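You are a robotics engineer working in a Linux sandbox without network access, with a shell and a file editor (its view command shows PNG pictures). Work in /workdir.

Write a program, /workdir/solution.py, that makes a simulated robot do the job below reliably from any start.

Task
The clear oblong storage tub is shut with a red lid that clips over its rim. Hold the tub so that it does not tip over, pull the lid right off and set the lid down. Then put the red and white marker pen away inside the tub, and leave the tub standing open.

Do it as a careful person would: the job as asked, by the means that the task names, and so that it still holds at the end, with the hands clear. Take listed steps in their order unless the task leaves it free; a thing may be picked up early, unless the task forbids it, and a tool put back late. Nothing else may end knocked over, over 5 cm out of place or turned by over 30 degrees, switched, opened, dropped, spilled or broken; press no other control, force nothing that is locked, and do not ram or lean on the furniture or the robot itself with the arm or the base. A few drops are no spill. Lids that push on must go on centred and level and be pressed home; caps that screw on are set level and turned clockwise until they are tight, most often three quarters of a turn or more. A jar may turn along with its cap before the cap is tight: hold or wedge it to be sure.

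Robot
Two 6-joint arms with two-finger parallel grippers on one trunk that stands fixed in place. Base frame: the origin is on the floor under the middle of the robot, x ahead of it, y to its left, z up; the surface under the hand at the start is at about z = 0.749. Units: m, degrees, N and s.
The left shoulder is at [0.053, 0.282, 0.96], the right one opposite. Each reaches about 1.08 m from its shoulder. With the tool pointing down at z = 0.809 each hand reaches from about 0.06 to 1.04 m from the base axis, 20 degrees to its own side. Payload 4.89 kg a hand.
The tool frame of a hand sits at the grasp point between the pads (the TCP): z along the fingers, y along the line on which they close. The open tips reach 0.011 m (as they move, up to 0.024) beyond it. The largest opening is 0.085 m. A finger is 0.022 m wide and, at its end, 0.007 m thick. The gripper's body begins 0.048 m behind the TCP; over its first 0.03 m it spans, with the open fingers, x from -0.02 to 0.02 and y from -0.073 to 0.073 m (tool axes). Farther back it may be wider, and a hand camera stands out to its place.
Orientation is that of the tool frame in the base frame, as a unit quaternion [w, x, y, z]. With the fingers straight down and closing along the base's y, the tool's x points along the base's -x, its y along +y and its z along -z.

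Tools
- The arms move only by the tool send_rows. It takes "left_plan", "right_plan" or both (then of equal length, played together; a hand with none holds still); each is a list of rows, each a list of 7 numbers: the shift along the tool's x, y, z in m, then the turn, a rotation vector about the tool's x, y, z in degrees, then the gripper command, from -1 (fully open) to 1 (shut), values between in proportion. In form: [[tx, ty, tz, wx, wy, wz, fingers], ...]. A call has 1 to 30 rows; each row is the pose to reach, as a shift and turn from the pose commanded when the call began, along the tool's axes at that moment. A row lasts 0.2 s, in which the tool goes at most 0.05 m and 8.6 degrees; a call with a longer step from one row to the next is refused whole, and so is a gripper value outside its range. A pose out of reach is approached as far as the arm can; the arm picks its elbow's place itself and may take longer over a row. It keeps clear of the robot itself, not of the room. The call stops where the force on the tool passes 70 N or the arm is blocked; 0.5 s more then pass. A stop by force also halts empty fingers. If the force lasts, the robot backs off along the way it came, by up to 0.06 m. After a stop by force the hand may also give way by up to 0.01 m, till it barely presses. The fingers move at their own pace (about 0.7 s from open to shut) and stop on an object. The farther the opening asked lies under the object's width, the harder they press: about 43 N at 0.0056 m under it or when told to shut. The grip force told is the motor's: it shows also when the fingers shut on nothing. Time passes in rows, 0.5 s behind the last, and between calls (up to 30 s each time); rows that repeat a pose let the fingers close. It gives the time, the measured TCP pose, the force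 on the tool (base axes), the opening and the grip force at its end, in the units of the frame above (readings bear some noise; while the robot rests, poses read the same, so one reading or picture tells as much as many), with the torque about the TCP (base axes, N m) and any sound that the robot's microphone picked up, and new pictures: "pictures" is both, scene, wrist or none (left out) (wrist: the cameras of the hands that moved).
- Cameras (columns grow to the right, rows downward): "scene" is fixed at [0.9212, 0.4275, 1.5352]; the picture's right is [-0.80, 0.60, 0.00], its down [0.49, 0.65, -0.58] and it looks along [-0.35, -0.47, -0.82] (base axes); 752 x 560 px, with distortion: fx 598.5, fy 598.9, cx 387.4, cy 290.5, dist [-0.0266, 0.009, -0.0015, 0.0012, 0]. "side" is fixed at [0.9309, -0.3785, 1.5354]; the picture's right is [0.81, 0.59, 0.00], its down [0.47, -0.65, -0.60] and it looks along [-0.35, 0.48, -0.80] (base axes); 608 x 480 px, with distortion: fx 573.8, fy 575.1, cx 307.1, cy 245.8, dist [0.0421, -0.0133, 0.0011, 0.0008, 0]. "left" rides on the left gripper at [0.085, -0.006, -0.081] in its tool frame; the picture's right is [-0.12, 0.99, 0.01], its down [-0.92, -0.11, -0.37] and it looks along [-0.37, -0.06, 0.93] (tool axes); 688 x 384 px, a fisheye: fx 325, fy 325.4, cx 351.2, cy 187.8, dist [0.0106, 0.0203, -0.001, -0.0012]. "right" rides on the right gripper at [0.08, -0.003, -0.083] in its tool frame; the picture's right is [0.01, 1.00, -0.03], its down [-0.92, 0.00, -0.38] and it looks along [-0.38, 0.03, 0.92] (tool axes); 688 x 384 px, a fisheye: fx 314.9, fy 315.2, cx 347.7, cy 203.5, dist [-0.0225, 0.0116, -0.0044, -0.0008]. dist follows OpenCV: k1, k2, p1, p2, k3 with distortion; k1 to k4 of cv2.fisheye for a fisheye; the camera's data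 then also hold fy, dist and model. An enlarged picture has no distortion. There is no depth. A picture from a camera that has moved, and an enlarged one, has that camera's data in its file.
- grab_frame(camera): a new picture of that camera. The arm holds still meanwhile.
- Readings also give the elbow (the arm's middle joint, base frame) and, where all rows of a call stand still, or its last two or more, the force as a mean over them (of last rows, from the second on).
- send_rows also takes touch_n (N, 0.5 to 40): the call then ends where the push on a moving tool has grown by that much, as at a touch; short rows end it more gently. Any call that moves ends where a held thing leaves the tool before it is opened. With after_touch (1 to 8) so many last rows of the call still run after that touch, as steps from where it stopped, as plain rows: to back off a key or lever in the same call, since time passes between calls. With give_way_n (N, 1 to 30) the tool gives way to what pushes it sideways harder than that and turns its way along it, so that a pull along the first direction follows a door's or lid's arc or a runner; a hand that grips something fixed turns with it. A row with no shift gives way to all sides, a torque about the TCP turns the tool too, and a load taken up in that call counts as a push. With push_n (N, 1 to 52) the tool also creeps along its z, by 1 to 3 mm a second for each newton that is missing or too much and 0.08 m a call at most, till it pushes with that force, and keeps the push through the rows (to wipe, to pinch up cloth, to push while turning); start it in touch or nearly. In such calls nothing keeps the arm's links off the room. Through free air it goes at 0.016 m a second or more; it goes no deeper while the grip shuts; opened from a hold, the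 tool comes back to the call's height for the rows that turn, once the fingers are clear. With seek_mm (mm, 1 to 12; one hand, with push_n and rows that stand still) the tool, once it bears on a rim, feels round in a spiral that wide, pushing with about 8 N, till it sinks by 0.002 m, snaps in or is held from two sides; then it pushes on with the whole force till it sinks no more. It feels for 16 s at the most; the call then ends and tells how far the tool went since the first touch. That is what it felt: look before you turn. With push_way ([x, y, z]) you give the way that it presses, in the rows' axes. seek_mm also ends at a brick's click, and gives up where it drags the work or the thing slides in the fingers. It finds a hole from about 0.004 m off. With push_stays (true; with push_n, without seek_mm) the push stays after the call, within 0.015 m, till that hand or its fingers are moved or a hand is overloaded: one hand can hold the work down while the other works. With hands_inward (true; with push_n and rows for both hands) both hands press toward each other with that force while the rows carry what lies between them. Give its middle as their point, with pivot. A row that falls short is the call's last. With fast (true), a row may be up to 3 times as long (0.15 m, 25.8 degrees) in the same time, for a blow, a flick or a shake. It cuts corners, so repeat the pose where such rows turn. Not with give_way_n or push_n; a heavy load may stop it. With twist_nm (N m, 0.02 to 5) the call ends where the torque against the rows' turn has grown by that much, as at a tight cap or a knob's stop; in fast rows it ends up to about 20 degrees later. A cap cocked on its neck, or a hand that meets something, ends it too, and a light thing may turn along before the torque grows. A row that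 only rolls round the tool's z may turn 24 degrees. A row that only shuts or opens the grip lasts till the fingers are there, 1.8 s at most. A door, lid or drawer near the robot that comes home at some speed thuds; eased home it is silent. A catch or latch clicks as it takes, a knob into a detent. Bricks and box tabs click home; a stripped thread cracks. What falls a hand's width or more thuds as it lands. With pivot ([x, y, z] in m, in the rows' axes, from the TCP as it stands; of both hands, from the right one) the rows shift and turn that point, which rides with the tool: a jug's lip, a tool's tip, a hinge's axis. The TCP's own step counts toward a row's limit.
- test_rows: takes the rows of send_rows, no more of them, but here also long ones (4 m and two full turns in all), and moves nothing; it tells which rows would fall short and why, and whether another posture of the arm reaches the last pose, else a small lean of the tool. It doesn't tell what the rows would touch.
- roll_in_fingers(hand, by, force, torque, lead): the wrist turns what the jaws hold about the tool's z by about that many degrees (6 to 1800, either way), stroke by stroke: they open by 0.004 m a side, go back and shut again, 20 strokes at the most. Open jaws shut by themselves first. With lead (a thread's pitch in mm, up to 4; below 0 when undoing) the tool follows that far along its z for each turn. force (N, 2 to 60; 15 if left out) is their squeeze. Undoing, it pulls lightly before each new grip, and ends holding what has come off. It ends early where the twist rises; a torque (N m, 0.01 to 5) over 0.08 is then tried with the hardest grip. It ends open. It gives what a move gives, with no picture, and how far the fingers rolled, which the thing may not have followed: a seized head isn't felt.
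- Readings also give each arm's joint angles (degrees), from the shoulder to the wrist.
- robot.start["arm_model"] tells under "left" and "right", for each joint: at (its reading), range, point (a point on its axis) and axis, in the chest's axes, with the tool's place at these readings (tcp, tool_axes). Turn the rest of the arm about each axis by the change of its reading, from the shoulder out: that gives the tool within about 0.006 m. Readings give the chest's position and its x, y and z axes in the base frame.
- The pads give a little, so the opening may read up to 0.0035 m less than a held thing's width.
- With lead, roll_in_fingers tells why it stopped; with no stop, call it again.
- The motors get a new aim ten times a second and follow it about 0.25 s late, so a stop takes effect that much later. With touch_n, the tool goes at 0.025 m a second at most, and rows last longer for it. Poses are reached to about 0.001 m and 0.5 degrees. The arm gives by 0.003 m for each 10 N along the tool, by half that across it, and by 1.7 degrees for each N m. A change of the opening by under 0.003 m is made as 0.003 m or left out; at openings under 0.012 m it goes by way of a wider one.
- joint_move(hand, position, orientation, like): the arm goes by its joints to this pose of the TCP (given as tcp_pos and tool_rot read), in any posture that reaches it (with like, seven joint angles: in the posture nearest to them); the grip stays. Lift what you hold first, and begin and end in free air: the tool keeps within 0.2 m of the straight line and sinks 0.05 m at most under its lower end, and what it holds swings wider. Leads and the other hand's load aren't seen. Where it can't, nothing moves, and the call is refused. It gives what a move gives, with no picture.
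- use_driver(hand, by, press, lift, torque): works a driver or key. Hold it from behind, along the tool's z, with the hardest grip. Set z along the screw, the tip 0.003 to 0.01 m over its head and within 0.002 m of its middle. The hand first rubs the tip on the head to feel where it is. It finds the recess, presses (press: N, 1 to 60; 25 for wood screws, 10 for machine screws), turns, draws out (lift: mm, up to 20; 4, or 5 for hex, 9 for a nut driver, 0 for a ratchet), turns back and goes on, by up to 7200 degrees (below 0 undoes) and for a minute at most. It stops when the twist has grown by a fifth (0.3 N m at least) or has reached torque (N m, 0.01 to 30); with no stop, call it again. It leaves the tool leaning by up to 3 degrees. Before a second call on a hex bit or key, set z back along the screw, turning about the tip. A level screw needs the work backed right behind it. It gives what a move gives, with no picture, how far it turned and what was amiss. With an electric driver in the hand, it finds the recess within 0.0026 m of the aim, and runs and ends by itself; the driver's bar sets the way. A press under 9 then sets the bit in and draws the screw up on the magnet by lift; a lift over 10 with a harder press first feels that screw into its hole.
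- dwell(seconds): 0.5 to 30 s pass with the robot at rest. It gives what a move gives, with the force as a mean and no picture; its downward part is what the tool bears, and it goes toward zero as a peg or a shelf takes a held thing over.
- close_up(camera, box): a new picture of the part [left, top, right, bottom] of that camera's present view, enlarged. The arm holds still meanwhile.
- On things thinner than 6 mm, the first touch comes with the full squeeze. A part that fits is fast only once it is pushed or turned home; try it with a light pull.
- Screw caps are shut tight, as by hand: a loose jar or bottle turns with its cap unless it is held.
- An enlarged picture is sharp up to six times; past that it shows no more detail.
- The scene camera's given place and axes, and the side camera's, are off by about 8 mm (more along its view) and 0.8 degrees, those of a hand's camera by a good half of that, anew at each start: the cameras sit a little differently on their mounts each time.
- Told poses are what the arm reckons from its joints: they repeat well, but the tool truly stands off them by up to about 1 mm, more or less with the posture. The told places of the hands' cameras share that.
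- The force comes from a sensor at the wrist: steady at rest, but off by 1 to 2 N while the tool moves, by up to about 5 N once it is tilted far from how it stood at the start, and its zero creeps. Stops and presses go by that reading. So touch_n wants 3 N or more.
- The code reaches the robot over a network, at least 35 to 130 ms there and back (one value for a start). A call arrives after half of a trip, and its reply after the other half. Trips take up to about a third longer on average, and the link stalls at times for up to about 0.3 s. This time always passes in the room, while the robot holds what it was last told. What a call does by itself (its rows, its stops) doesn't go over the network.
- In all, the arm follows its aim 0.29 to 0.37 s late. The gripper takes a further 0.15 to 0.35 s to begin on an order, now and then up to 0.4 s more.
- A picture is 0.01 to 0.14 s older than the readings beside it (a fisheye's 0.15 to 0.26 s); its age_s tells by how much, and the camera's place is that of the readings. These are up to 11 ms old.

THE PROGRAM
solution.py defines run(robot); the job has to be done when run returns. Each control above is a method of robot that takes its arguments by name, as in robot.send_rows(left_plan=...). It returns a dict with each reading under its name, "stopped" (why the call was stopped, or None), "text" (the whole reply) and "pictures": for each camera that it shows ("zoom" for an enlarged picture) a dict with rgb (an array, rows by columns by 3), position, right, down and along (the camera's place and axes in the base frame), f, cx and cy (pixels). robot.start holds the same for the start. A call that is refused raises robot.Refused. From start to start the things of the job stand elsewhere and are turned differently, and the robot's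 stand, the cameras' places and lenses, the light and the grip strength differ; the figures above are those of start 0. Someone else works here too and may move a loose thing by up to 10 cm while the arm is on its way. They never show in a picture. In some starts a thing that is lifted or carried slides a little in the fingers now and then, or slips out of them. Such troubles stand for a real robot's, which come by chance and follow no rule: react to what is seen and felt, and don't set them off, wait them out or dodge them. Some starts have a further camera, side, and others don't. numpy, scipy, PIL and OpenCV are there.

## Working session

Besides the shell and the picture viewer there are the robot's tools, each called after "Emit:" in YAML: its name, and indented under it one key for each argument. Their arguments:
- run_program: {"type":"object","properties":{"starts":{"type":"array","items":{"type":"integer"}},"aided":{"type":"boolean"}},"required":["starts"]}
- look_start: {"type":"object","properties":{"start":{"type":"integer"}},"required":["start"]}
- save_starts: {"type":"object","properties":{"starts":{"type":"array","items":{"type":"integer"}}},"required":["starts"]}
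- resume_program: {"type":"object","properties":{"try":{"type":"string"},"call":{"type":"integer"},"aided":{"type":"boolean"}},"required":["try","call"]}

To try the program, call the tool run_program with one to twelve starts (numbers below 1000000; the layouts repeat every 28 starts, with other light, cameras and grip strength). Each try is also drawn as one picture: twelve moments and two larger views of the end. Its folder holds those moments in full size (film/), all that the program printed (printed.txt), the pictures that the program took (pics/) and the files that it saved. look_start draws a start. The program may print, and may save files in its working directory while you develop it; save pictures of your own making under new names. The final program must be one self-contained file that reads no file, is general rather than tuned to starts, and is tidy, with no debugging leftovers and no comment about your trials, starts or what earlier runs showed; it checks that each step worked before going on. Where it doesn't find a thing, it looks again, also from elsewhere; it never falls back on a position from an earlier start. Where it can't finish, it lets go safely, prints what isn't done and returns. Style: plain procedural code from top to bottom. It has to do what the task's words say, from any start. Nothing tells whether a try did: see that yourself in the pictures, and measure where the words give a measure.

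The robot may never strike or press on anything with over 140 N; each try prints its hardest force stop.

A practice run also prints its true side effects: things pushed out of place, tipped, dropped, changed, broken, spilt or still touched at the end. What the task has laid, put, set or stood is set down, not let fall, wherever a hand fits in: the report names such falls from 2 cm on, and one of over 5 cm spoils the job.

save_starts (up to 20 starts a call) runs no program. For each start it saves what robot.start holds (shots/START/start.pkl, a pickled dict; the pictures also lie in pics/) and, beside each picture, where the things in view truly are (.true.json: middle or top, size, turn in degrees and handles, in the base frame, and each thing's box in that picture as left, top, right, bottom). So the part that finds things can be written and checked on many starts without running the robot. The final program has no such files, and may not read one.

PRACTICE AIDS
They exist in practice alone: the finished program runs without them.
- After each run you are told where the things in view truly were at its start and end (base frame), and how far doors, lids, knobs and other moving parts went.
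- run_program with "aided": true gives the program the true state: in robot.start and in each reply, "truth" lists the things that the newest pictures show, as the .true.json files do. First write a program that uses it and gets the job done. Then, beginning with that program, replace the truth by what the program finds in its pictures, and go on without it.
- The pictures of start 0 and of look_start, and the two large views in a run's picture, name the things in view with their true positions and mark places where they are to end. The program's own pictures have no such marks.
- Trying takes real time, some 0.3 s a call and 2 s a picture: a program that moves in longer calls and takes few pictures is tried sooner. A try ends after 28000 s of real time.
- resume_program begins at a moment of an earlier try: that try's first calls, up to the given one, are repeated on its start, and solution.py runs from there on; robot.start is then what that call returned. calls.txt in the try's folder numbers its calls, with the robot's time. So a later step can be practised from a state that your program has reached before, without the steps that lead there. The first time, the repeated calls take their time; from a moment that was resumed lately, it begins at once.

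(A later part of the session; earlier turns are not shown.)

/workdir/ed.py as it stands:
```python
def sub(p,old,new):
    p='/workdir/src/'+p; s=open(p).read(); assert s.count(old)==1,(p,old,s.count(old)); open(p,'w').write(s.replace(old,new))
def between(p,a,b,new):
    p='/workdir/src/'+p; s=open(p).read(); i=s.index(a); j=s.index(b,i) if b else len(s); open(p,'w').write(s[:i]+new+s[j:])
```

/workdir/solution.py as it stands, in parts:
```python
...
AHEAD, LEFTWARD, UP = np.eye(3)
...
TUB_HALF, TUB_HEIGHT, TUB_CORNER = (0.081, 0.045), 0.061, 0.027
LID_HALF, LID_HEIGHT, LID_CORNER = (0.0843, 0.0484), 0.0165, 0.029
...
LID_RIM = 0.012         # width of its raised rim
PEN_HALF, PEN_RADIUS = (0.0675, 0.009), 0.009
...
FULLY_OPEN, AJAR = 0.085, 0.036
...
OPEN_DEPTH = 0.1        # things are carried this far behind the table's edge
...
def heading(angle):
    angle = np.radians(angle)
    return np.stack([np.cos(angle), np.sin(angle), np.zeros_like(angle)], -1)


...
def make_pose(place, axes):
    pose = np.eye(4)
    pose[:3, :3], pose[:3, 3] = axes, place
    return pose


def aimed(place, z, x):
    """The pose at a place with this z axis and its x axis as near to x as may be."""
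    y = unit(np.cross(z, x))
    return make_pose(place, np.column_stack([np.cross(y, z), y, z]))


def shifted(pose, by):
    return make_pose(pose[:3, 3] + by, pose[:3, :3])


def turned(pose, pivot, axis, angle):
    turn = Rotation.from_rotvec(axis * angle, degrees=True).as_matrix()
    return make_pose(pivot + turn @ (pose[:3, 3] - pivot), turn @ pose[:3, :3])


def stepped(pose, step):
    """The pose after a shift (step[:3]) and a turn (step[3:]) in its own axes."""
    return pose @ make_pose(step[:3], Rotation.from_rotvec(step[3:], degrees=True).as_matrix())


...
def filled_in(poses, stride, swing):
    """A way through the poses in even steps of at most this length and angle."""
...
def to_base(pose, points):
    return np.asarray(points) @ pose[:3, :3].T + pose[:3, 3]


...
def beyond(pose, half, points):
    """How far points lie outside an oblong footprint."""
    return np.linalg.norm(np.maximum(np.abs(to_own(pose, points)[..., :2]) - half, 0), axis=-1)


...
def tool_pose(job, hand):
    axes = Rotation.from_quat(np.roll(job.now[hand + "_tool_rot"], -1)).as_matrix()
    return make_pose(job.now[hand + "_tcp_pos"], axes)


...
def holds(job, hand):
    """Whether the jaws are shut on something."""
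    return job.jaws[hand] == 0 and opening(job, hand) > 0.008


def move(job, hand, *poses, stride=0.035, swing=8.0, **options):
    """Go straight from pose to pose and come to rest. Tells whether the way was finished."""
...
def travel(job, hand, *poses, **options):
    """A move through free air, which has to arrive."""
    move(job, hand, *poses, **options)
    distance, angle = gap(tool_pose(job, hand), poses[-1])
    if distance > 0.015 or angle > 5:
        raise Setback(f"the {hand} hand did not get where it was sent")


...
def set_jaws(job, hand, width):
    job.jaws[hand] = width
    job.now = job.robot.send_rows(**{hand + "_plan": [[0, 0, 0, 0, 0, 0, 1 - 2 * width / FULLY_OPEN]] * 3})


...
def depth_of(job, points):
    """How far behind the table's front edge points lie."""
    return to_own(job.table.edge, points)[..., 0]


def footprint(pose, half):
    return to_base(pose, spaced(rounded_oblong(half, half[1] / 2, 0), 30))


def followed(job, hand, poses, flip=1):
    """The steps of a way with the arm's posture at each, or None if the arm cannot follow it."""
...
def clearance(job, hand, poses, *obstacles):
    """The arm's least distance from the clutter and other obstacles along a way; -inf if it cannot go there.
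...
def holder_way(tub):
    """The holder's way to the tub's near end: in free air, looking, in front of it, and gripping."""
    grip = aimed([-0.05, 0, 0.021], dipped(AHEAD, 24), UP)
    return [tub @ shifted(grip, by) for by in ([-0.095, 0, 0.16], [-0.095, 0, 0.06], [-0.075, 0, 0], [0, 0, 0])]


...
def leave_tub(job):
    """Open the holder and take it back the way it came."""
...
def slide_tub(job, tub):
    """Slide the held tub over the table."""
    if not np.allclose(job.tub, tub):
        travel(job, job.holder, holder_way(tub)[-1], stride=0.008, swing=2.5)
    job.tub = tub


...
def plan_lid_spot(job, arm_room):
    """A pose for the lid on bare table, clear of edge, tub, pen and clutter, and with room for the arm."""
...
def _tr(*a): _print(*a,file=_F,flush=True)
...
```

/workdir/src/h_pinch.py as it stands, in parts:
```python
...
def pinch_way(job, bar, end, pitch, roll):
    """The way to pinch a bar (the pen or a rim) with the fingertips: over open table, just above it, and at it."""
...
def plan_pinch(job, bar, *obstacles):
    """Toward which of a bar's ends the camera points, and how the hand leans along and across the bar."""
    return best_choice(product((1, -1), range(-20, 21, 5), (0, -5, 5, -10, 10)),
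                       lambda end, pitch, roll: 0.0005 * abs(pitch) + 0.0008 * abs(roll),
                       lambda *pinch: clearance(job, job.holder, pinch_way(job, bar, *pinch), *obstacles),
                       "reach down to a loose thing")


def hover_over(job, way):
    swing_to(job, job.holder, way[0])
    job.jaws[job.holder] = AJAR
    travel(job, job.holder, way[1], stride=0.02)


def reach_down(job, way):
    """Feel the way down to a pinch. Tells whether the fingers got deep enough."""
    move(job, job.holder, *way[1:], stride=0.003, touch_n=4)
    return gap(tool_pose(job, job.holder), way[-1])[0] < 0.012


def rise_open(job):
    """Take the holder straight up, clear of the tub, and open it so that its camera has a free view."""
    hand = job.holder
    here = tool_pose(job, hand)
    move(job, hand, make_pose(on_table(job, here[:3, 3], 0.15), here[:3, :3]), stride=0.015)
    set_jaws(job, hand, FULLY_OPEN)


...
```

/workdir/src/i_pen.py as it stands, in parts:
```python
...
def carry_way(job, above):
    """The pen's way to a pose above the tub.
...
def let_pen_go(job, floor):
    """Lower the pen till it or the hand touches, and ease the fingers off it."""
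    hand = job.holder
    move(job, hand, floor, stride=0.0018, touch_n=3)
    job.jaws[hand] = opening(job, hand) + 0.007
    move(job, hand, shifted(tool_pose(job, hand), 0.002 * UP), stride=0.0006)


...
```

Emit:
run_program:
  starts: [28,32,34,35]
  aided: true

```text
start 28: the program ran to its end; ended at 335 s after 163 calls; force stops 0; side effects: none; picture: runs/021_start28/film.png
truly, at the start (base frame, m): trimmings tub middle [0.837, 0.156, 0.779], turned -57.0 degrees; marker pen middle [0.714, -0.175, 0.758], turned 31.0 degrees; small spray bottle trigger middle [0.765, -0.249, 0.929], turned to -0.0 degrees (shut 0.0, open 20.0); small spray bottle middle [0.789, -0.268, 0.861], turned -39.0 degrees; hand vacuum power button middle [0.529, -0.51, 0.901], slid to -0.0 (shut 0.0, open 0.002); hand vacuum middle [0.568, -0.439, 0.825], turned -119.0 degrees; lid middle [0.837, 0.156, 0.808], turned -57.0 degrees; box lid middle [0.877, -0.144, 0.838], turned -152.0 degrees; gift box middle [0.877, -0.144, 0.794], turned -152.0 degrees; kitchen scale tare button middle [0.731, -0.457, 0.768], slid to -0.0 (shut 0.0, open 0.002)
truly, at the end (base frame, m): trimmings tub middle [0.838, 0.155, 0.779], turned -57.0 degrees; marker pen middle [0.839, 0.156, 0.762], turned -60.0 degrees; hand vacuum power button middle [0.529, -0.51, 0.901], slid to -0.0 (shut 0.0, open 0.002); hand vacuum middle [0.568, -0.439, 0.825], turned -119.0 degrees; lid middle [0.519, -0.226, 0.763], turned -45.0 degrees; small spray bottle trigger middle [0.765, -0.249, 0.929], turned to -0.0 degrees (shut 0.0, open 20.0)
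truly, parts that move: small spray bottle trigger turns from 0 (shut) to 20 (open) degrees: -0 at the start, -0 to -0 on the way, -0 at the end; hand vacuum power button slides from 0 (shut) to 2 (open) mm: -0 at the start, -0 to -0 on the way, -0 at the end; kitchen scale tare button slides from 0 (shut) to 2 (open) mm: -0 at the start, -0 to -0 on the way, -0 at the end; top pedestal drawer slides from 0 (shut) to 455 (open) mm: 0 at the start, 0 to 0 on the way, 0 at the end; ink pad lid turns from 0 (shut) to 178 (open) degrees: -0 at the start, -0 to -0 on the way, -0 at the end; glue gun trigger slides from 0 (shut) to 11 (open) mm: -0 at the start, -0 to -0 on the way, -0 at the end; glue gun power key slides from 0 (shut) to 2 (open) mm: -0 at the start, -0 to -0 on the way, -0 at the end
The lid lies on the table, and the pen is inside the open tub.

start 32: the program ran to its end; ended at 266 s after 146 calls; force stops 0; side effects: none; picture: runs/021_start32/film.png
truly, at the start (base frame, m): trimmings tub middle [0.873, 0.081, 0.779], turned -50.0 degrees; marker pen middle [0.754, -0.098, 0.758], turned 5.0 degrees; small spray bottle trigger middle [0.721, -0.29, 0.929], turned to -0.0 degrees (shut 0.0, open 20.0); small spray bottle middle [0.742, -0.312, 0.861], turned -46.0 degrees; box lid middle [0.881, -0.229, 0.842], turned -118.0 degrees; hand vacuum power button middle [0.512, -0.552, 0.901], slid to -0.0 (shut 0.0, open 0.002); gift box middle [0.881, -0.229, 0.796], turned -118.0 degrees; hand vacuum middle [0.582, -0.513, 0.825], turned -151.0 degrees; lid middle [0.873, 0.081, 0.808], turned -50.0 degrees; kitchen scale tare button middle [0.769, -0.506, 0.768], slid to -0.0 (shut 0.0, open 0.002)
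truly, at the end (base frame, m): trimmings tub middle [0.871, 0.08, 0.779], turned -50.0 degrees; marker pen middle [0.873, 0.079, 0.761], turned 130.0 degrees; hand vacuum power button middle [0.512, -0.552, 0.901], slid to -0.0 (shut 0.0, open 0.002); hand vacuum middle [0.582, -0.513, 0.825], turned -151.0 degrees; small spray bottle trigger middle [0.721, -0.29, 0.929], turned to -0.0 degrees (shut 0.0, open 20.0)
truly, parts that move: small spray bottle trigger turns from 0 (shut) to 20 (open) degrees: -0 at the start, -0 to -0 on the way, -0 at the end; hand vacuum power button slides from 0 (shut) to 2 (open) mm: -0 at the start, -0 to -0 on the way, -0 at the end; kitchen scale tare button slides from 0 (shut) to 2 (open) mm: -0 at the start, -0 to -0 on the way, -0 at the end
The lid lies on the table, and the pen is inside the open tub.

start 34: the program ran to its end; ended at 257 s after 144 calls; force stops 0; side effects: none; picture: runs/021_start34/film.png
truly, at the start (base frame, m): trimmings tub middle [0.81, 0.124, 0.778], turned -59.0 degrees; marker pen middle [0.545, -0.082, 0.757], turned -164.0 degrees; small spray bottle trigger middle [0.7, -0.276, 0.928], turned to -0.0 degrees (shut 0.0, open 20.0); small spray bottle middle [0.695, -0.306, 0.86], turned -101.0 degrees; box lid middle [0.848, -0.209, 0.843], turned -122.0 degrees; lid middle [0.81, 0.124, 0.807], turned -59.0 degrees; gift box middle [0.848, -0.209, 0.795], turned -122.0 degrees; hand vacuum power button middle [0.512, -0.524, 0.9], slid to -0.0 (shut 0.0, open 0.002); hand vacuum middle [0.544, -0.45, 0.823], turned -113.0 degrees
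truly, at the end (base frame, m): trimmings tub middle [0.807, 0.123, 0.778], turned -57.0 degrees; marker pen middle [0.807, 0.124, 0.76], turned -57.0 degrees; hand vacuum power button middle [0.512, -0.524, 0.9], slid to -0.0 (shut 0.0, open 0.002); hand vacuum middle [0.544, -0.45, 0.823], turned -113.0 degrees; small spray bottle trigger middle [0.7, -0.276, 0.928], turned to -0.0 degrees (shut 0.0, open 20.0); small spray bottle middle [0.695, -0.306, 0.86], turned -101.0 degrees
truly, parts that move: small spray bottle trigger turns from 0 (shut) to 20 (open) degrees: -0 at the start, -0 to -0 on the way, -0 at the end; hand vacuum power button slides from 0 (shut) to 2 (open) mm: -0 at the start, -0 to -0 on the way, -0 at the end; kitchen scale tare button slides from 0 (shut) to 2 (open) mm: -0 at the start, -0 to -0 on the way, -0 at the end; top pedestal drawer slides from 0 (shut) to 455 (open) mm: 0 at the start, 0 to 0 on the way, 0 at the end; ink pad lid turns from 0 (shut) to 178 (open) degrees: -0 at the start, -0 to -0 on the way, -0 at the end
The lid lies on the table, and the pen is inside the open tub.

start 35: the program ran to its end; ended at 312 s after 164 calls; force stops 0; side effects: none; picture: runs/021_start35/film.png
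truly, at the start (base frame, m): trimmings tub middle [0.874, 0.157, 0.783], turned -25.0 degrees; marker pen middle [0.784, -0.026, 0.762], turned 140.0 degrees; small spray bottle trigger middle [0.809, -0.214, 0.933], turned to -0.0 degrees (shut 0.0, open 20.0); small spray bottle middle [0.83, -0.236, 0.866], turned -45.0 degrees; hand vacuum power button middle [0.634, -0.52, 0.905], slid to -0.0 (shut 0.0, open 0.002); hand vacuum middle [0.668, -0.447, 0.829], turned -115.0 degrees; box lid middle [0.928, -0.132, 0.848], turned -115.0 degrees; kitchen scale tare button middle [0.835, -0.43, 0.772], slid to -0.0 (shut 0.0, open 0.002); gift box middle [0.928, -0.132, 0.801], turned -115.0 degrees; lid middle [0.874, 0.157, 0.813], turned -25.0 degrees
truly, at the end (base frame, m): trimmings tub middle [0.875, 0.151, 0.784], turned -27.0 degrees; marker pen middle [0.878, 0.154, 0.765], turned 155.0 degrees; hand vacuum power button middle [0.634, -0.52, 0.905], slid to -0.0 (shut 0.0, open 0.002); hand vacuum middle [0.668, -0.447, 0.829], turned -115.0 degrees
truly, parts that move: small spray bottle trigger turns from 0 (shut) to 20 (open) degrees: -0 at the start, -0 to -0 on the way, -0 at the end; hand vacuum power button slides from 0 (shut) to 2 (open) mm: -0 at the start, -0 to -0 on the way, -0 at the end; kitchen scale tare button slides from 0 (shut) to 2 (open) mm: -0 at the start, -0 to -0 on the way, -0 at the end; glue gun power key slides from 0 (shut) to 2 (open) mm: -0 at the start, -0 to -0 on the way, -0 at the end; glue gun trigger slides from 0 (shut) to 11 (open) mm: -0 at the start, -0 to -0 on the way, -0 at the end
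The lid lies on the table, and the pen is inside the open tub.
```

```bash
cd /workdir && cat > ev.sh <<'E'
r=$1; shift
for n in "$@"; do echo == $n; grep "DEV DROP\|left the tool\|LOCATED\|move_lid/set_jaws\|push_tub/move\|pick_pen_up/set_jaws\|let_pen_go.*STOP\|CHOICE set" /workdir/runs/${r}_start$n/trace.txt | sed 's/stow_pen\///; s/set_lid_down\///; s/ F \[[^]]*\]//; s/ t [0-9.]* / /; s/STOP stopped in row \([0-9]*\) ([a-z]* hand): the force on the tool changed.*/TOUCH \1/; s/LOCATED \(...\) .*| true/\1/' | cut -c1-125 | head -24; done
E
sh ev.sh 021 28 32 34 35
```

```text
== 28
     CHOICE set the lid down [  0.46   0.11 -60.  ] room 0.020 0.8s
36 lay_lid/move r [0.7115, 0.0652, 0.8898] w 0.0 STOP DEV DROP 
     lid [0.787, 0.094, 0.787] -48.0 tilt 40 z [0.749, 0.825]
58 settle_lid/move_lid/set_jaws l [0.8082, 0.114, 0.8402] w 0.0148  
     CHOICE set the lid down [0.5  0.12 0.  ] room 0.026 0.1s
62 settle_lid/move_lid/set_jaws l [0.5446, -0.1989, 0.8063] w 0.0365  
     lid [0.519, -0.226, 0.763] -45.0 tilt 3 z [0.749, 0.776]
     pen [0.714, -0.175, 0.758] 31.0 tilt 0 z [0.749, 0.767]
86 pick_pen_up/set_jaws l [0.7143, -0.1737, 0.7733] w 0.0163  
88 put_pen_in/move l [0.7938, 0.1053, 0.8577] w 0.0 STOP DEV DROP 
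     pen [0.78, 0.091, 0.758] -56.0 tilt 0 z [0.749, 0.767]
104 pick_pen_up/push_tub/move l [0.9154, 0.2065, 0.7968] w 0.0553  
105 pick_pen_up/push_tub/move l [0.8963, 0.194, 0.7976] w 0.0553  
     pen [0.78, 0.091, 0.758] -56.0 tilt 0 z [0.749, 0.767]
125 pick_pen_up/set_jaws l [0.7811, 0.0915, 0.7738] w 0.0163  
129 put_pen_in/let_pen_go/move l [0.8947, 0.1938, 0.7873] w 0.0163 TOUCH 20
     pen [0.894, 0.193, 0.762] -57.0 tilt 0 z [0.753, 0.771]
146 push_tub/move l [0.8171, 0.1423, 0.7974] w 0.0553  
147 push_tub/move l [0.8367, 0.155, 0.7969] w 0.0553  
     pen [0.839, 0.156, 0.762] -60.0 tilt 0 z [0.753, 0.771]
== 32
     CHOICE set the lid down [  0.4    0.14 -45.  ] room 0.020 0.8s
33 lay_lid/move r [0.7787, -0.0022, 0.8943] w 0.0 STOP DEV DROP 
     lid [0.823, 0.023, 0.798] -52.0 tilt 90 z [0.749, 0.847]
     pen [0.754, -0.098, 0.758] 5.0 tilt 0 z [0.749, 0.767]
66 pick_pen_up/set_jaws l [0.7529, -0.0966, 0.7737] w 0.0164  
68 put_pen_in/move l [0.8149, 0.0168, 0.8575] w 0.0 STOP DEV DROP 
     pen [0.796, -0.013, 0.758] 139.0 tilt 0 z [0.749, 0.767]
84 pick_pen_up/move_lid/set_jaws l [0.8168, 0.0195, 0.8553] w 0.0  
     lid [0.83, 0.033, 0.791] -46.0 tilt 48 z [0.749, 0.833]
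97 pick_pen_up/settle_lid/move_lid/set_jaws l [0.846, 0.0506, 0.8453] w 0.0135  
     CHOICE set the lid down [0.2  0.12 0.  ] room 0.026 0.0s
98 pick_pen_up/settle_lid/move_lid/move l [0.7587, -0.0743, 0.8821] w 0.0 STOP stopped in row 22 (left hand): the held thing 
99 pick_pen_up/settle_lid/move_lid/set_jaws l [0.7586, -0.0743, 0.882] w 0.0359  
     lid [0.747, -0.073, 0.763] -54.0 tilt 3 z [0.749, 0.776]
     pen [0.803, -0.006, 0.757] 134.0 tilt 54 z [0.743, 0.771]
125 pick_pen_up/set_jaws l [0.8006, -0.0077, 0.7734] w 0.0169  
129 put_pen_in/let_pen_go/move l [0.8724, 0.078, 0.7886] w 0.0164 TOUCH 20
     pen [0.873, 0.079, 0.761] 130.0 tilt 54 z [0.747, 0.775]
== 34
     CHOICE set the lid down [  0.48   0.13 -75.  ] room 0.024 0.9s
35 lay_lid/move r [0.6925, 0.0471, 0.8895] w 0.0 STOP DEV DROP 
     lid [0.69, 0.037, 0.756] -53.0 tilt 180 z [0.748, 0.764]
     pen [0.545, -0.082, 0.757] -164.0 tilt 0 z [0.748, 0.766]
     pen [0.548, -0.161, 0.758] -152.0 tilt 72 z [0.745, 0.77]
85 pick_pen_up/set_jaws l [0.5471, -0.1611, 0.772] w 0.0163  
87 put_pen_in/move l [0.8015, 0.1136, 0.8556] w 0.0 STOP DEV DROP 
     pen [0.817, 0.11, 0.787] 142.0 tilt 33 z [0.747, 0.828]
     pen [0.817, 0.11, 0.787] 142.0 tilt 33 z [0.747, 0.828]
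122 pick_pen_up/set_jaws l [0.8159, 0.108, 0.8031] w 0.0166  
127 put_pen_in/let_pen_go/move l [0.8055, 0.1286, 0.7943] w 0.0166 TOUCH 14
     pen [0.807, 0.124, 0.76] -57.0 tilt 18 z [0.748, 0.772]
== 35
     CHOICE set the lid down [  0.36   0.12 -60.  ] room 0.029 0.9s
38 lay_lid/move r [0.7685, 0.0431, 0.8932] w 0.0 STOP DEV DROP 
     lid [0.849, 0.077, 0.791] -22.0 tilt 40 z [0.753, 0.829]
61 settle_lid/move_lid/set_jaws l [0.8612, 0.1031, 0.8389] w 0.0221  
     CHOICE set the lid down [0.32 0.12 0.  ] room 0.026 0.1s
64 settle_lid/move_lid/set_jaws l [0.724, -0.0806, 0.8442] w 0.036  
     lid [0.714, -0.086, 0.767] -39.0 tilt 3 z [0.753, 0.78]
     pen [0.784, -0.026, 0.762] 140.0 tilt 0 z [0.753, 0.771]
88 pick_pen_up/set_jaws l [0.7837, -0.0284, 0.7785] w 0.0163  
89 put_pen_in/move l [0.846, 0.1105, 0.8612] w 0.0 STOP DEV DROP 
     pen [0.84, 0.106, 0.761] 151.0 tilt 54 z [0.747, 0.775]
105 pick_pen_up/push_tub/move l [0.9166, 0.2327, 0.8009] w 0.0547  
106 pick_pen_up/push_tub/move l [0.9054, 0.2132, 0.8021] w 0.0547  
     pen [0.84, 0.106, 0.761] 151.0 tilt 54 z [0.747, 0.775]
126 pick_pen_up/set_jaws l [0.8398, 0.1038, 0.7785] w 0.0167  
130 put_pen_in/let_pen_go/move l [0.9063, 0.2106, 0.7922] w 0.0163 TOUCH 21
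     pen [0.907, 0.213, 0.765] 153.0 tilt 54 z [0.751, 0.779]
147 push_tub/move l [0.8618, 0.1294, 0.8034] w 0.0551  
148 push_tub/move l [0.8718, 0.1498, 0.8027] w 0.0551  
     pen [0.878, 0.154, 0.765] 155.0 tilt 54 z [0.751, 0.779]
```

```bash
cd /workdir && python - <<'E'
from ed import *
between('h_pinch.py','def move_lid','def settle_lid','''def skimming(job, poses, in_hand, half):
    """A way that keeps a carried thing low, so that it cannot fall far, and lifts it only near the tub."""
    way = []
    for pose in filled_in(poses, 0.014, 7.5):
        rim = footprint(pose @ in_hand, half)
        height = np.interp(beyond(job.tub, TUB_HALF, rim).min(), [0.03, 0.07], [TUB_HEIGHT + 0.032, 0.045])
        way.append(shifted(pose, (job.tub[2, 3] + height - rim[:, 2].min()) * UP))
    return way


def move_lid(job):
    """Pinch the loose lid by the higher of its long rims and lay it on bare table."""
    hand = job.holder
    to_rim = max(([0, side * (LID_HALF[1] - LID_RIM / 2), LID_HEIGHT - 0.002] for side in (1, -1)),
                 key=lambda point: to_base(job.lid, point)[2])
    rim = aimed(to_base(job.lid, to_rim), UP, job.lid[:3, 0])
    way = pinch_way(job, rim, *plan_pinch(job, rim))
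    hover_over(job, way)
    if reach_down(job, way):
        set_jaws(job, hand, 0)
    if holds(job, hand):
        grip = tool_pose(job, hand)
        in_hand = np.linalg.inv(grip) @ shifted(rim, -rim[:3, :3] @ to_rim)

        def laying(lid):
            lid = lid if lid[:3, 0] @ rim[:3, 0] > 0 else turned(lid, lid[:3, 3], UP, 180)
            return shifted(lid @ np.linalg.inv(in_hand), -0.01 * UP)

        down = laying(plan_lid_spot(job, lambda lid: clearance(job, hand, [grip, laying(lid)])))
        if move(job, hand, *skimming(job, [grip, down], in_hand, LID_HALF), stride=0.016):
            move(job, hand, down, stride=0.003, touch_n=4)
        job.lid = tool_pose(job, hand) @ in_hand
        set_jaws(job, hand, AJAR)
    rise_open(job)


''')
between('i_pen.py','def carry_way','def take_aim','''def carry_way(job, above):
    """The pen's way to a pose above the tub: turned like the tub first, so that it cannot roll off the table."""
    here = tool_pose(job, job.holder)
    out = shifted(here, (OPEN_DEPTH - depth_of(job, here[:3, 3])) * job.table.edge[:3, 0])
    return skimming(job, [here, out, make_pose(out[:3, 3], above[:3, :3]), above], job.in_hand, PEN_HALF)


''')
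E
cat > src/zz_plan.py <<'E'
_G=[]
def _PLAN(g): _G.append(g); return []
_ci=close_in_on_tub
def close_in_on_tub(job):
    if _G:
        g=_G.pop(); lid,tub=job.lid,job.tub; _ci(job)
        for _ in range(100):
            st=np.r_[heading(g.uniform(-80,80))*g.uniform(0.05,0.1),0,0,g.uniform(-20,20)]; st[0]=min(st[0],0.06); new=stepped(job.tub,st)
            if followed(job,job.holder,holder_way(new),job.flip): break
        slide_tub(job,new); leave_tub(job); _tr('DEV MOVED TUB',st)
        job.lid,job.tub=lid,tub; travel(job,job.holder,holder_way(tub)[0])
    return _ci(job)
E
cat src/*.py > solution.py; grep -h "fit lid [456]" runs/01[67]*/trace.txt runs/02*/trace.txt | sed 's/.*share \([0-9.]*\).*/\1/' | sort | head -5 | xargs
```

```text
0.84 0.84 0.84 0.84 0.84
```

Emit:
run_program:
  starts: [37,39,40,56,57,58]
  aided: true

```text
start 37: the program ran to its end; ended at 29 s after 17 calls; force stops 0; side effects: none; picture: runs/022_start37/film.png
truly, at the start (base frame, m): trimmings tub middle [0.572, 0.601, 0.771], turned -3.0 degrees; marker pen middle [0.584, 0.317, 0.75], turned -7.0 degrees; hand vacuum power button middle [0.729, -0.086, 0.893], slid to -0.0 (shut 0.0, open 0.002); small spray bottle trigger middle [0.73, 0.269, 0.921], turned to -0.0 degrees (shut 0.0, open 20.0); lid middle [0.572, 0.601, 0.8], turned -3.0 degrees; hand vacuum middle [0.709, -0.009, 0.817], turned -76.0 degrees; small spray bottle middle [0.755, 0.252, 0.853], turned -33.0 degrees
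truly, at the end (base frame, m): trimmings tub middle [0.572, 0.601, 0.771], turned -3.0 degrees; marker pen middle [0.584, 0.317, 0.75], turned -7.0 degrees; lid middle [0.572, 0.601, 0.8], turned -3.0 degrees; ball of twine middle [0.661, 0.83, 0.777], turned -49.0 degrees; gold sequin jar cap middle [0.848, 0.56, 0.814], turned -141.0 degrees; gold sequin jar middle [0.848, 0.56, 0.779], turned -141.0 degrees
truly, parts that move: hand vacuum power button slides from 0 (shut) to 2 (open) mm: -0 at the start, -0 to -0 on the way, -0 at the end; small spray bottle trigger turns from 0 (shut) to 20 (open) degrees: -0 at the start, -0 to -0 on the way, -0 at the end
Stopped, because a pose is out of the left hand's reach. Not done: holding the tub, pulling the lid off, setting the lid down, putting the pen into the tub.

start 39: the program ran to its end; ended at 248 s after 134 calls; force stops 0; side effects: none; picture: runs/022_start39/film.png
truly, at the start (base frame, m): trimmings tub middle [0.828, 0.121, 0.788], turned -60.0 degrees; marker pen middle [0.584, -0.1, 0.766], turned 72.0 degrees; small spray bottle trigger middle [0.745, -0.229, 0.938], turned to -0.0 degrees (shut 0.0, open 20.0); small spray bottle middle [0.756, -0.258, 0.87], turned -69.0 degrees; lid middle [0.828, 0.121, 0.817], turned -60.0 degrees; box lid middle [0.874, -0.187, 0.855], turned -149.0 degrees
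truly, at the end (base frame, m): trimmings tub middle [0.816, 0.044, 0.788], turned -43.0 degrees; marker pen middle [0.818, 0.043, 0.769], turned 138.0 degrees; hand vacuum power button middle [0.491, -0.521, 0.909], slid to -0.0 (shut 0.0, open 0.002); hand vacuum middle [0.558, -0.477, 0.833], turned -147.0 degrees; lid middle [0.493, -0.287, 0.771], turned -120.0 degrees; small spray bottle trigger middle [0.745, -0.229, 0.938], turned to -0.0 degrees (shut 0.0, open 20.0)
truly, parts that move: small spray bottle trigger turns from 0 (shut) to 20 (open) degrees: -0 at the start, -0 to -0 on the way, -0 at the end; hand vacuum power button slides from 0 (shut) to 2 (open) mm: -0 at the start, -0 to -0 on the way, -0 at the end; glue gun power key slides from 0 (shut) to 2 (open) mm: -0 at the start, -0 to -0 on the way, -0 at the end; kitchen scale tare button slides from 0 (shut) to 2 (open) mm: -0 at the start, -0 to -0 on the way, -0 at the end; ink pad lid turns from 0 (shut) to 178 (open) degrees: -0 at the start, -0 to -0 on the way, -0 at the end
The lid lies on the table, and the pen is inside the open tub.

start 40: the program ran to its end; ended at 255 s after 127 calls; force stops 0; side effects: none; picture: runs/022_start40/film.png
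truly, at the start (base frame, m): trimmings tub middle [0.856, 0.216, 0.79], turned -42.0 degrees; marker pen middle [0.597, -0.089, 0.769], turned -130.0 degrees; small spray bottle trigger middle [0.806, -0.189, 0.94], turned to -0.0 degrees (shut 0.0, open 20.0); small spray bottle middle [0.833, -0.204, 0.872], turned -29.0 degrees; hand vacuum power button middle [0.604, -0.474, 0.912], slid to -0.0 (shut 0.0, open 0.002); hand vacuum middle [0.639, -0.402, 0.836], turned -116.0 degrees; box lid middle [0.946, -0.047, 0.852], turned -129.0 degrees
truly, at the end (base frame, m): trimmings tub middle [0.886, 0.159, 0.79], turned -60.0 degrees; marker pen middle [0.888, 0.158, 0.772], turned 120.0 degrees; hand vacuum power button middle [0.604, -0.474, 0.912], slid to -0.0 (shut 0.0, open 0.002); lid middle [0.473, -0.276, 0.773], turned -133.0 degrees; hand vacuum middle [0.639, -0.402, 0.836], turned -116.0 degrees
truly, parts that move: small spray bottle trigger turns from 0 (shut) to 20 (open) degrees: -0 at the start, -0 to -0 on the way, -0 at the end; hand vacuum power button slides from 0 (shut) to 2 (open) mm: -0 at the start, -0 to -0 on the way, -0 at the end; glue gun power key slides from 0 (shut) to 2 (open) mm: -0 at the start, -0 to -0 on the way, -0 at the end; kitchen scale tare button slides from 0 (shut) to 2 (open) mm: -0 at the start, -0 to -0 on the way, -0 at the end; top pedestal drawer slides from 0 (shut) to 455 (open) mm: 0 at the start, 0 to 0 on the way, 0 at the end; ink pad lid turns from 0 (shut) to 178 (open) degrees: -0 at the start, -0 to -0 on the way, -0 at the end
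The lid lies on the table, and the pen is inside the open tub.

start 56: the program ran to its end; ended at 287 s after 144 calls; force stops 0; side effects: spray tipped; spray was pushed out of place; spray was dropped, not set down; picture: runs/022_start56/film.png
truly, at the start (base frame, m): trimmings tub middle [0.837, 0.156, 0.779], turned -57.0 degrees; marker pen middle [0.714, -0.175, 0.758], turned 31.0 degrees; small spray bottle trigger middle [0.765, -0.249, 0.929], turned to -0.0 degrees (shut 0.0, open 20.0); lid middle [0.837, 0.156, 0.808], turned -57.0 degrees; small spray bottle middle [0.789, -0.268, 0.861], turned -39.0 degrees; box lid middle [0.877, -0.144, 0.838], turned -152.0 degrees; hand vacuum power button middle [0.529, -0.51, 0.901], slid to -0.0 (shut 0.0, open 0.002); hand vacuum middle [0.568, -0.439, 0.825], turned -119.0 degrees
truly, at the end (base frame, m): trimmings tub middle [0.93, 0.148, 0.779], turned -55.0 degrees; marker pen middle [0.93, 0.146, 0.761], turned -55.0 degrees; hand vacuum power button middle [0.529, -0.51, 0.901], slid to -0.0 (shut 0.0, open 0.002); hand vacuum middle [0.568, -0.439, 0.825], turned -119.0 degrees; small spray bottle trigger middle [0.408, -0.297, 0.765], turned to -0.0 degrees (shut 0.0, open 20.0); small spray bottle middle [0.478, -0.272, 0.771], turned -46.0 degrees
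truly, parts that move: small spray bottle trigger turns from 0 (shut) to 20 (open) degrees: -0 at the start, -0 to -0 on the way, -0 at the end; hand vacuum power button slides from 0 (shut) to 2 (open) mm: -0 at the start, -0 to -0 on the way, -0 at the end; kitchen scale tare button slides from 0 (shut) to 2 (open) mm: -0 at the start, -0 to -0 on the way, -0 at the end
The lid lies on the table, and the pen is inside the open tub.

start 57: the program ran to its end; ended at 254 s after 130 calls; force stops 0; side effects: none; picture: runs/022_start57/film.png
truly, at the start (base frame, m): trimmings tub middle [0.865, 0.086, 0.785], turned -35.0 degrees; marker pen middle [0.646, -0.158, 0.764], turned -141.0 degrees; small spray bottle trigger middle [0.82, -0.333, 0.935], turned to -0.0 degrees (shut 0.0, open 20.0); hand vacuum power button middle [0.545, -0.561, 0.907], slid to -0.0 (shut 0.0, open 0.002); small spray bottle middle [0.85, -0.334, 0.867], turned -2.0 degrees; box lid middle [0.895, -0.181, 0.851], turned -137.0 degrees; hand vacuum middle [0.603, -0.507, 0.831], turned -137.0 degrees; gift box middle [0.895, -0.181, 0.803], turned -137.0 degrees; kitchen scale tare button middle [0.79, -0.49, 0.774], slid to -0.0 (shut 0.0, open 0.002)
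truly, at the end (base frame, m): trimmings tub middle [0.91, 0.044, 0.785], turned -21.0 degrees; marker pen middle [0.91, 0.042, 0.768], turned -22.0 degrees; hand vacuum power button middle [0.545, -0.561, 0.907], slid to -0.0 (shut 0.0, open 0.002); hand vacuum middle [0.603, -0.507, 0.831], turned -137.0 degrees
truly, parts that move: small spray bottle trigger turns from 0 (shut) to 20 (open) degrees: -0 at the start, -0 to -0 on the way, -0 at the end; hand vacuum power button slides from 0 (shut) to 2 (open) mm: -0 at the start, -0 to -0 on the way, -0 at the end; kitchen scale tare button slides from 0 (shut) to 2 (open) mm: -0 at the start, -0 to -0 on the way, -0 at the end; glue gun power key slides from 0 (shut) to 2 (open) mm: -0 at the start, -0 to -0 on the way, -0 at the end; glue gun trigger slides from 0 (shut) to 11 (open) mm: -0 at the start, -0 to -0 on the way, -0 at the end
The lid lies on the table, and the pen is inside the open tub.

start 58: the program ran to its end; ended at 216 s after 108 calls; force stops 0; side effects: none; picture: runs/022_start58/film.png
truly, at the start (base frame, m): trimmings tub middle [0.863, 0.267, 0.786], turned -57.0 degrees; marker pen middle [0.773, 0.077, 0.765], turned -112.0 degrees; small spray bottle trigger middle [0.819, -0.095, 0.936], turned to -0.0 degrees (shut 0.0, open 20.0); hand vacuum power button middle [0.635, -0.431, 0.908], slid to -0.0 (shut 0.0, open 0.002); small spray bottle middle [0.84, -0.118, 0.868], turned -47.0 degrees; lid middle [0.863, 0.267, 0.815], turned -57.0 degrees; hand vacuum middle [0.685, -0.369, 0.832], turned -129.0 degrees
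truly, at the end (base frame, m): trimmings tub middle [0.897, 0.222, 0.786], turned -58.0 degrees; marker pen middle [0.9, 0.224, 0.77], turned -58.0 degrees; hand vacuum power button middle [0.635, -0.431, 0.908], slid to -0.0 (shut 0.0, open 0.002); hand vacuum middle [0.685, -0.369, 0.832], turned -129.0 degrees
truly, parts that move: small spray bottle trigger turns from 0 (shut) to 20 (open) degrees: -0 at the start, -0 to -0 on the way, -0 at the end; hand vacuum power button slides from 0 (shut) to 2 (open) mm: -0 at the start, -0 to -0 on the way, -0 at the end; glue gun power key slides from 0 (shut) to 2 (open) mm: -0 at the start, -0 to -0 on the way, -0 at the end; kitchen scale tare button slides from 0 (shut) to 2 (open) mm: -0 at the start, -0 to -0 on the way, -0 at the end
The lid lies on the table, and the pen is inside the open tub.
```

```bash
cd /workdir; ls; ls runs | tail -20; wc -l src/*; cat sh.sh ev.sh; cat src/z_dev.py src/zz_plan.py
```

```text
arm.py
cam.py
dev.py
ed.py
ev.sh
files.txt
kin.py
lib0.py
m0.png
m1.png
mont.py
pics
runs
sh.sh
shots
solution.py
src
start0
t.py
t2.py
tr.py
017_start30
017_start6
017_start7
017_start8
018_start9
019_start9
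020_start10
020_start28
020_start31
020_start32
021_start28
021_start32
021_start34
021_start35
022_start37
022_start39
022_start40
022_start56
022_start57
022_start58
  157 src/a_head.py
  111 src/b_arm.py
   61 src/c_cam.py
  157 src/d_find.py
  108 src/e_map.py
   95 src/f_tub.py
  162 src/g_lid.py
  122 src/h_pinch.py
  137 src/i_pen.py
   39 src/y_run.py
   67 src/z_dev.py
   12 src/zz_plan.py
 1228 total
# usage: sh.sh run start [from-pattern]
grep -v "sight\|take_view\|view_from_above\|   fit " /workdir/runs/$1_start$2/trace.txt | grep -A300 "${3:-DROPS}" | sed 's/stow_pen\///; s/set_lid_down\///; s/ F \[[^]]*\]//; s/ t [0-9.]* / /; s/STOP stopped in row \([0-9]*\) ([a-z]* hand): the force on the tool changed.*/TOUCH \1/' | cut -c1-165
r=$1; shift
for n in "$@"; do echo == $n; grep "DEV DROP\|left the tool\|LOCATED\|move_lid/set_jaws\|push_tub/move\|pick_pen_up/set_jaws\|let_pen_go.*STOP\|CHOICE set" /workdir/runs/${r}_start$n/trace.txt | sed 's/stow_pen\///; s/set_lid_down\///; s/ F \[[^]]*\]//; s/ t [0-9.]* / /; s/STOP stopped in row \([0-9]*\) ([a-z]* hand): the force on the tool changed.*/TOUCH \1/; s/LOCATED \(...\) .*| true/\1/' | cut -c1-125 | head -24; done


# ---- development tracing
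import pickle as _pk, sys as _sys
np.set_printoptions(precision=4,suppress=True,linewidth=200)
_LOG=[]; _TR={}; _F=open('trace.txt','w'); _print=print
def _tr(*a): _print(*a,file=_F,flush=True)
def _p(pose): return 'None' if pose is None else f'{pose[:3,3].round(4)} yaw {bearing(pose[:3,0]):.1f} pitch {np.degrees(np.arcsin(pose[2,0])):.1f}'
def _t(thing):
    t=_TR.get({'lid':'lid','tub':'trimmings tub','pen':'marker pen'}[thing]); return '' if t is None else f"| true {t['centre']} {t['yaw']} tilt {t['tilt']} z {t['foot_top_z']}"
_DROPS=[]
def _drop(robot,who,kw):
    key=[k for k in kw if k.endswith('_plan')]
    if not(_DROPS and key and who.endswith(_DROPS[0][0]) and 'touch_n' not in kw and kw[key[0]][0][6]==1): return
    key=key[0]; rows=kw[key]; k=_DROPS[0][1]
    if k>len(rows) and len(rows)==30: _DROPS[0][1]-=30; return
    if k<0 and len(rows)==30: return
    _DROPS.pop(0); k=max(1,min(k,len(rows)) if k>0 else len(rows)+k); text=''
    if 'pen' in who: robot.send_rows(**{key:[r[:6]+[1 if i<k-1 else 0] for i,r in enumerate(rows[:k+2])]})
    else:
        text=robot.send_rows(**{key:rows[:k]})['text']; robot.send_rows(**{key:[[0,0,0,0,0,0,0]]*2+[[0,0,-0.04,0,0,0,0]]*4})
    r=robot.send_rows(**{key:[[0,0,0,0,0,0,1]]*4}); r['stopped']='DEV DROP'; r['text']+=text; return r
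class _Bot:
    def __init__(s,r): s.r=r; s.start=r.start; s.Refused=r.Refused; s.n=0; s.last=r.start
    def __getattr__(s,name):
        def call(**kw):
            s.n+=1; f=_sys._getframe(1); names=[]
            while f and f.f_code.co_name not in('run','<module>'):
                if f.f_code.co_name[0] not in '<_': names.append(f.f_code.co_name)
                f=f.f_back
            who='/'.join(names[::-1])
            r=_drop(s.r,who,kw) or getattr(s.r,name)(**kw)
            for t in r.get('truth',[]): _TR[t['name']]=t
            if name=='grab_frame':
                _LOG.append((s.n,who,kw['camera'],{k:v for k,v in r['pictures'][kw['camera']].items() if k!='rgb'},r.get('truth'),_JOB[0].mounts[kw['camera']].copy(),{h:tool_pose(_JOB[0],h) for h in HANDS})); _tr(s.n,who,kw['camera'])
            elif name!='dwell':
                h=kw.get('hand') or ('left' if 'left_plan' in kw else 'right')
                ex=[l[:160] for l in r['text'].split('\n') if l.strip() and not l.startswith(('left','right','chest','t:','truth'))]
                _tr(s.n,who,h[0],'t',r['t'],r[h+'_tcp_pos'],'F',r[h+'_force'],'w',r[h+'_width'],'STOP '+str(r['stopped']) if r['stopped'] else '',ex or '')
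            return r
        return call
_fit,_sight,_best,_run,_begin,_chart=fit,sight,best_choice,run,begin,chart_table
_JOB=[]
def begin(robot):
    _JOB.append(_begin(robot)); return _JOB[0]
def fit(views,thing,pose,*a):
    r=_fit(views,thing,pose,*a)
    if _sys._getframe(1).f_code.co_name not in('sight',): _tr('     fit',thing,len(views),_p(r[0]),'share %.2f'%r[2],'' if r[1] is None else r[1],_t(thing))
    return r
def sight(view,thing,*a):
    r=_sight(view,thing,*a); _tr('     sight',thing,'%.2f'%r[0],_p(r[1]),_t(thing)); return r
def best_choice(choices,cost,room,what):
    import time; t=time.process_time(); r=_best(choices,cost,room,what); _tr('     CHOICE',what,np.round(r,3),'room %.3f'%room(*r),'%.1fs'%(time.process_time()-t)); return r
def chart_table(views,tub,pen):
    tb=_chart(views,tub,pen); g=table_grid(tub[:3,3],0.7)
    im=np.uint8(np.nan_to_num(read_pixels(views[-1].colour,project(views[-1],g))))[:,:,::-1].copy()
    m=tb.from_any<0; im[m]=im[m]//2+np.uint8([100,0,0]); im[np.abs(to_own(tb.edge,g)[...,0])<0.002]=(0,255,0)
    cv2.imwrite('chart.png',im); _tr('     edge',_p(tb.edge),'tub depth',to_own(tb.edge,tub[:3,3])[0].round(3)); return tb
def run(robot):
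    _DROPS[:]=_PLAN(np.random.default_rng(int(robot.start['pictures']['scene']['rgb'].sum()))); _tr('DROPS',_DROPS)
    try: _run(_Bot(robot))
    finally: _pk.dump(_LOG,open('log.pkl','wb'))
_close,_locate=lined_up,locate
def lined_up(*a):
    r=_close(*a); _tr('     close',_p(r),_t('pen')); return r
def locate(job,thing,pose):
    r=_locate(job,thing,pose); _tr('     LOCATED',thing,_p(r),'tilt %.0f'%np.degrees(np.arccos(r[2,2])),_t(thing)); return r
_G=[]
def _PLAN(g): _G.append(g); return []
_ci=close_in_on_tub
def close_in_on_tub(job):
    if _G:
        g=_G.pop(); lid,tub=job.lid,job.tub; _ci(job)
        for _ in range(100):
            st=np.r_[heading(g.uniform(-80,80))*g.uniform(0.05,0.1),0,0,g.uniform(-20,20)]; st[0]=min(st[0],0.06); new=stepped(job.tub,st)
            if followed(job,job.holder,holder_way(new),job.flip): break
        slide_tub(job,new); leave_tub(job); _tr('DEV MOVED TUB',st)
        job.lid,job.tub=lid,tub; travel(job,job.holder,holder_way(tub)[0])
    return _ci(job)
```

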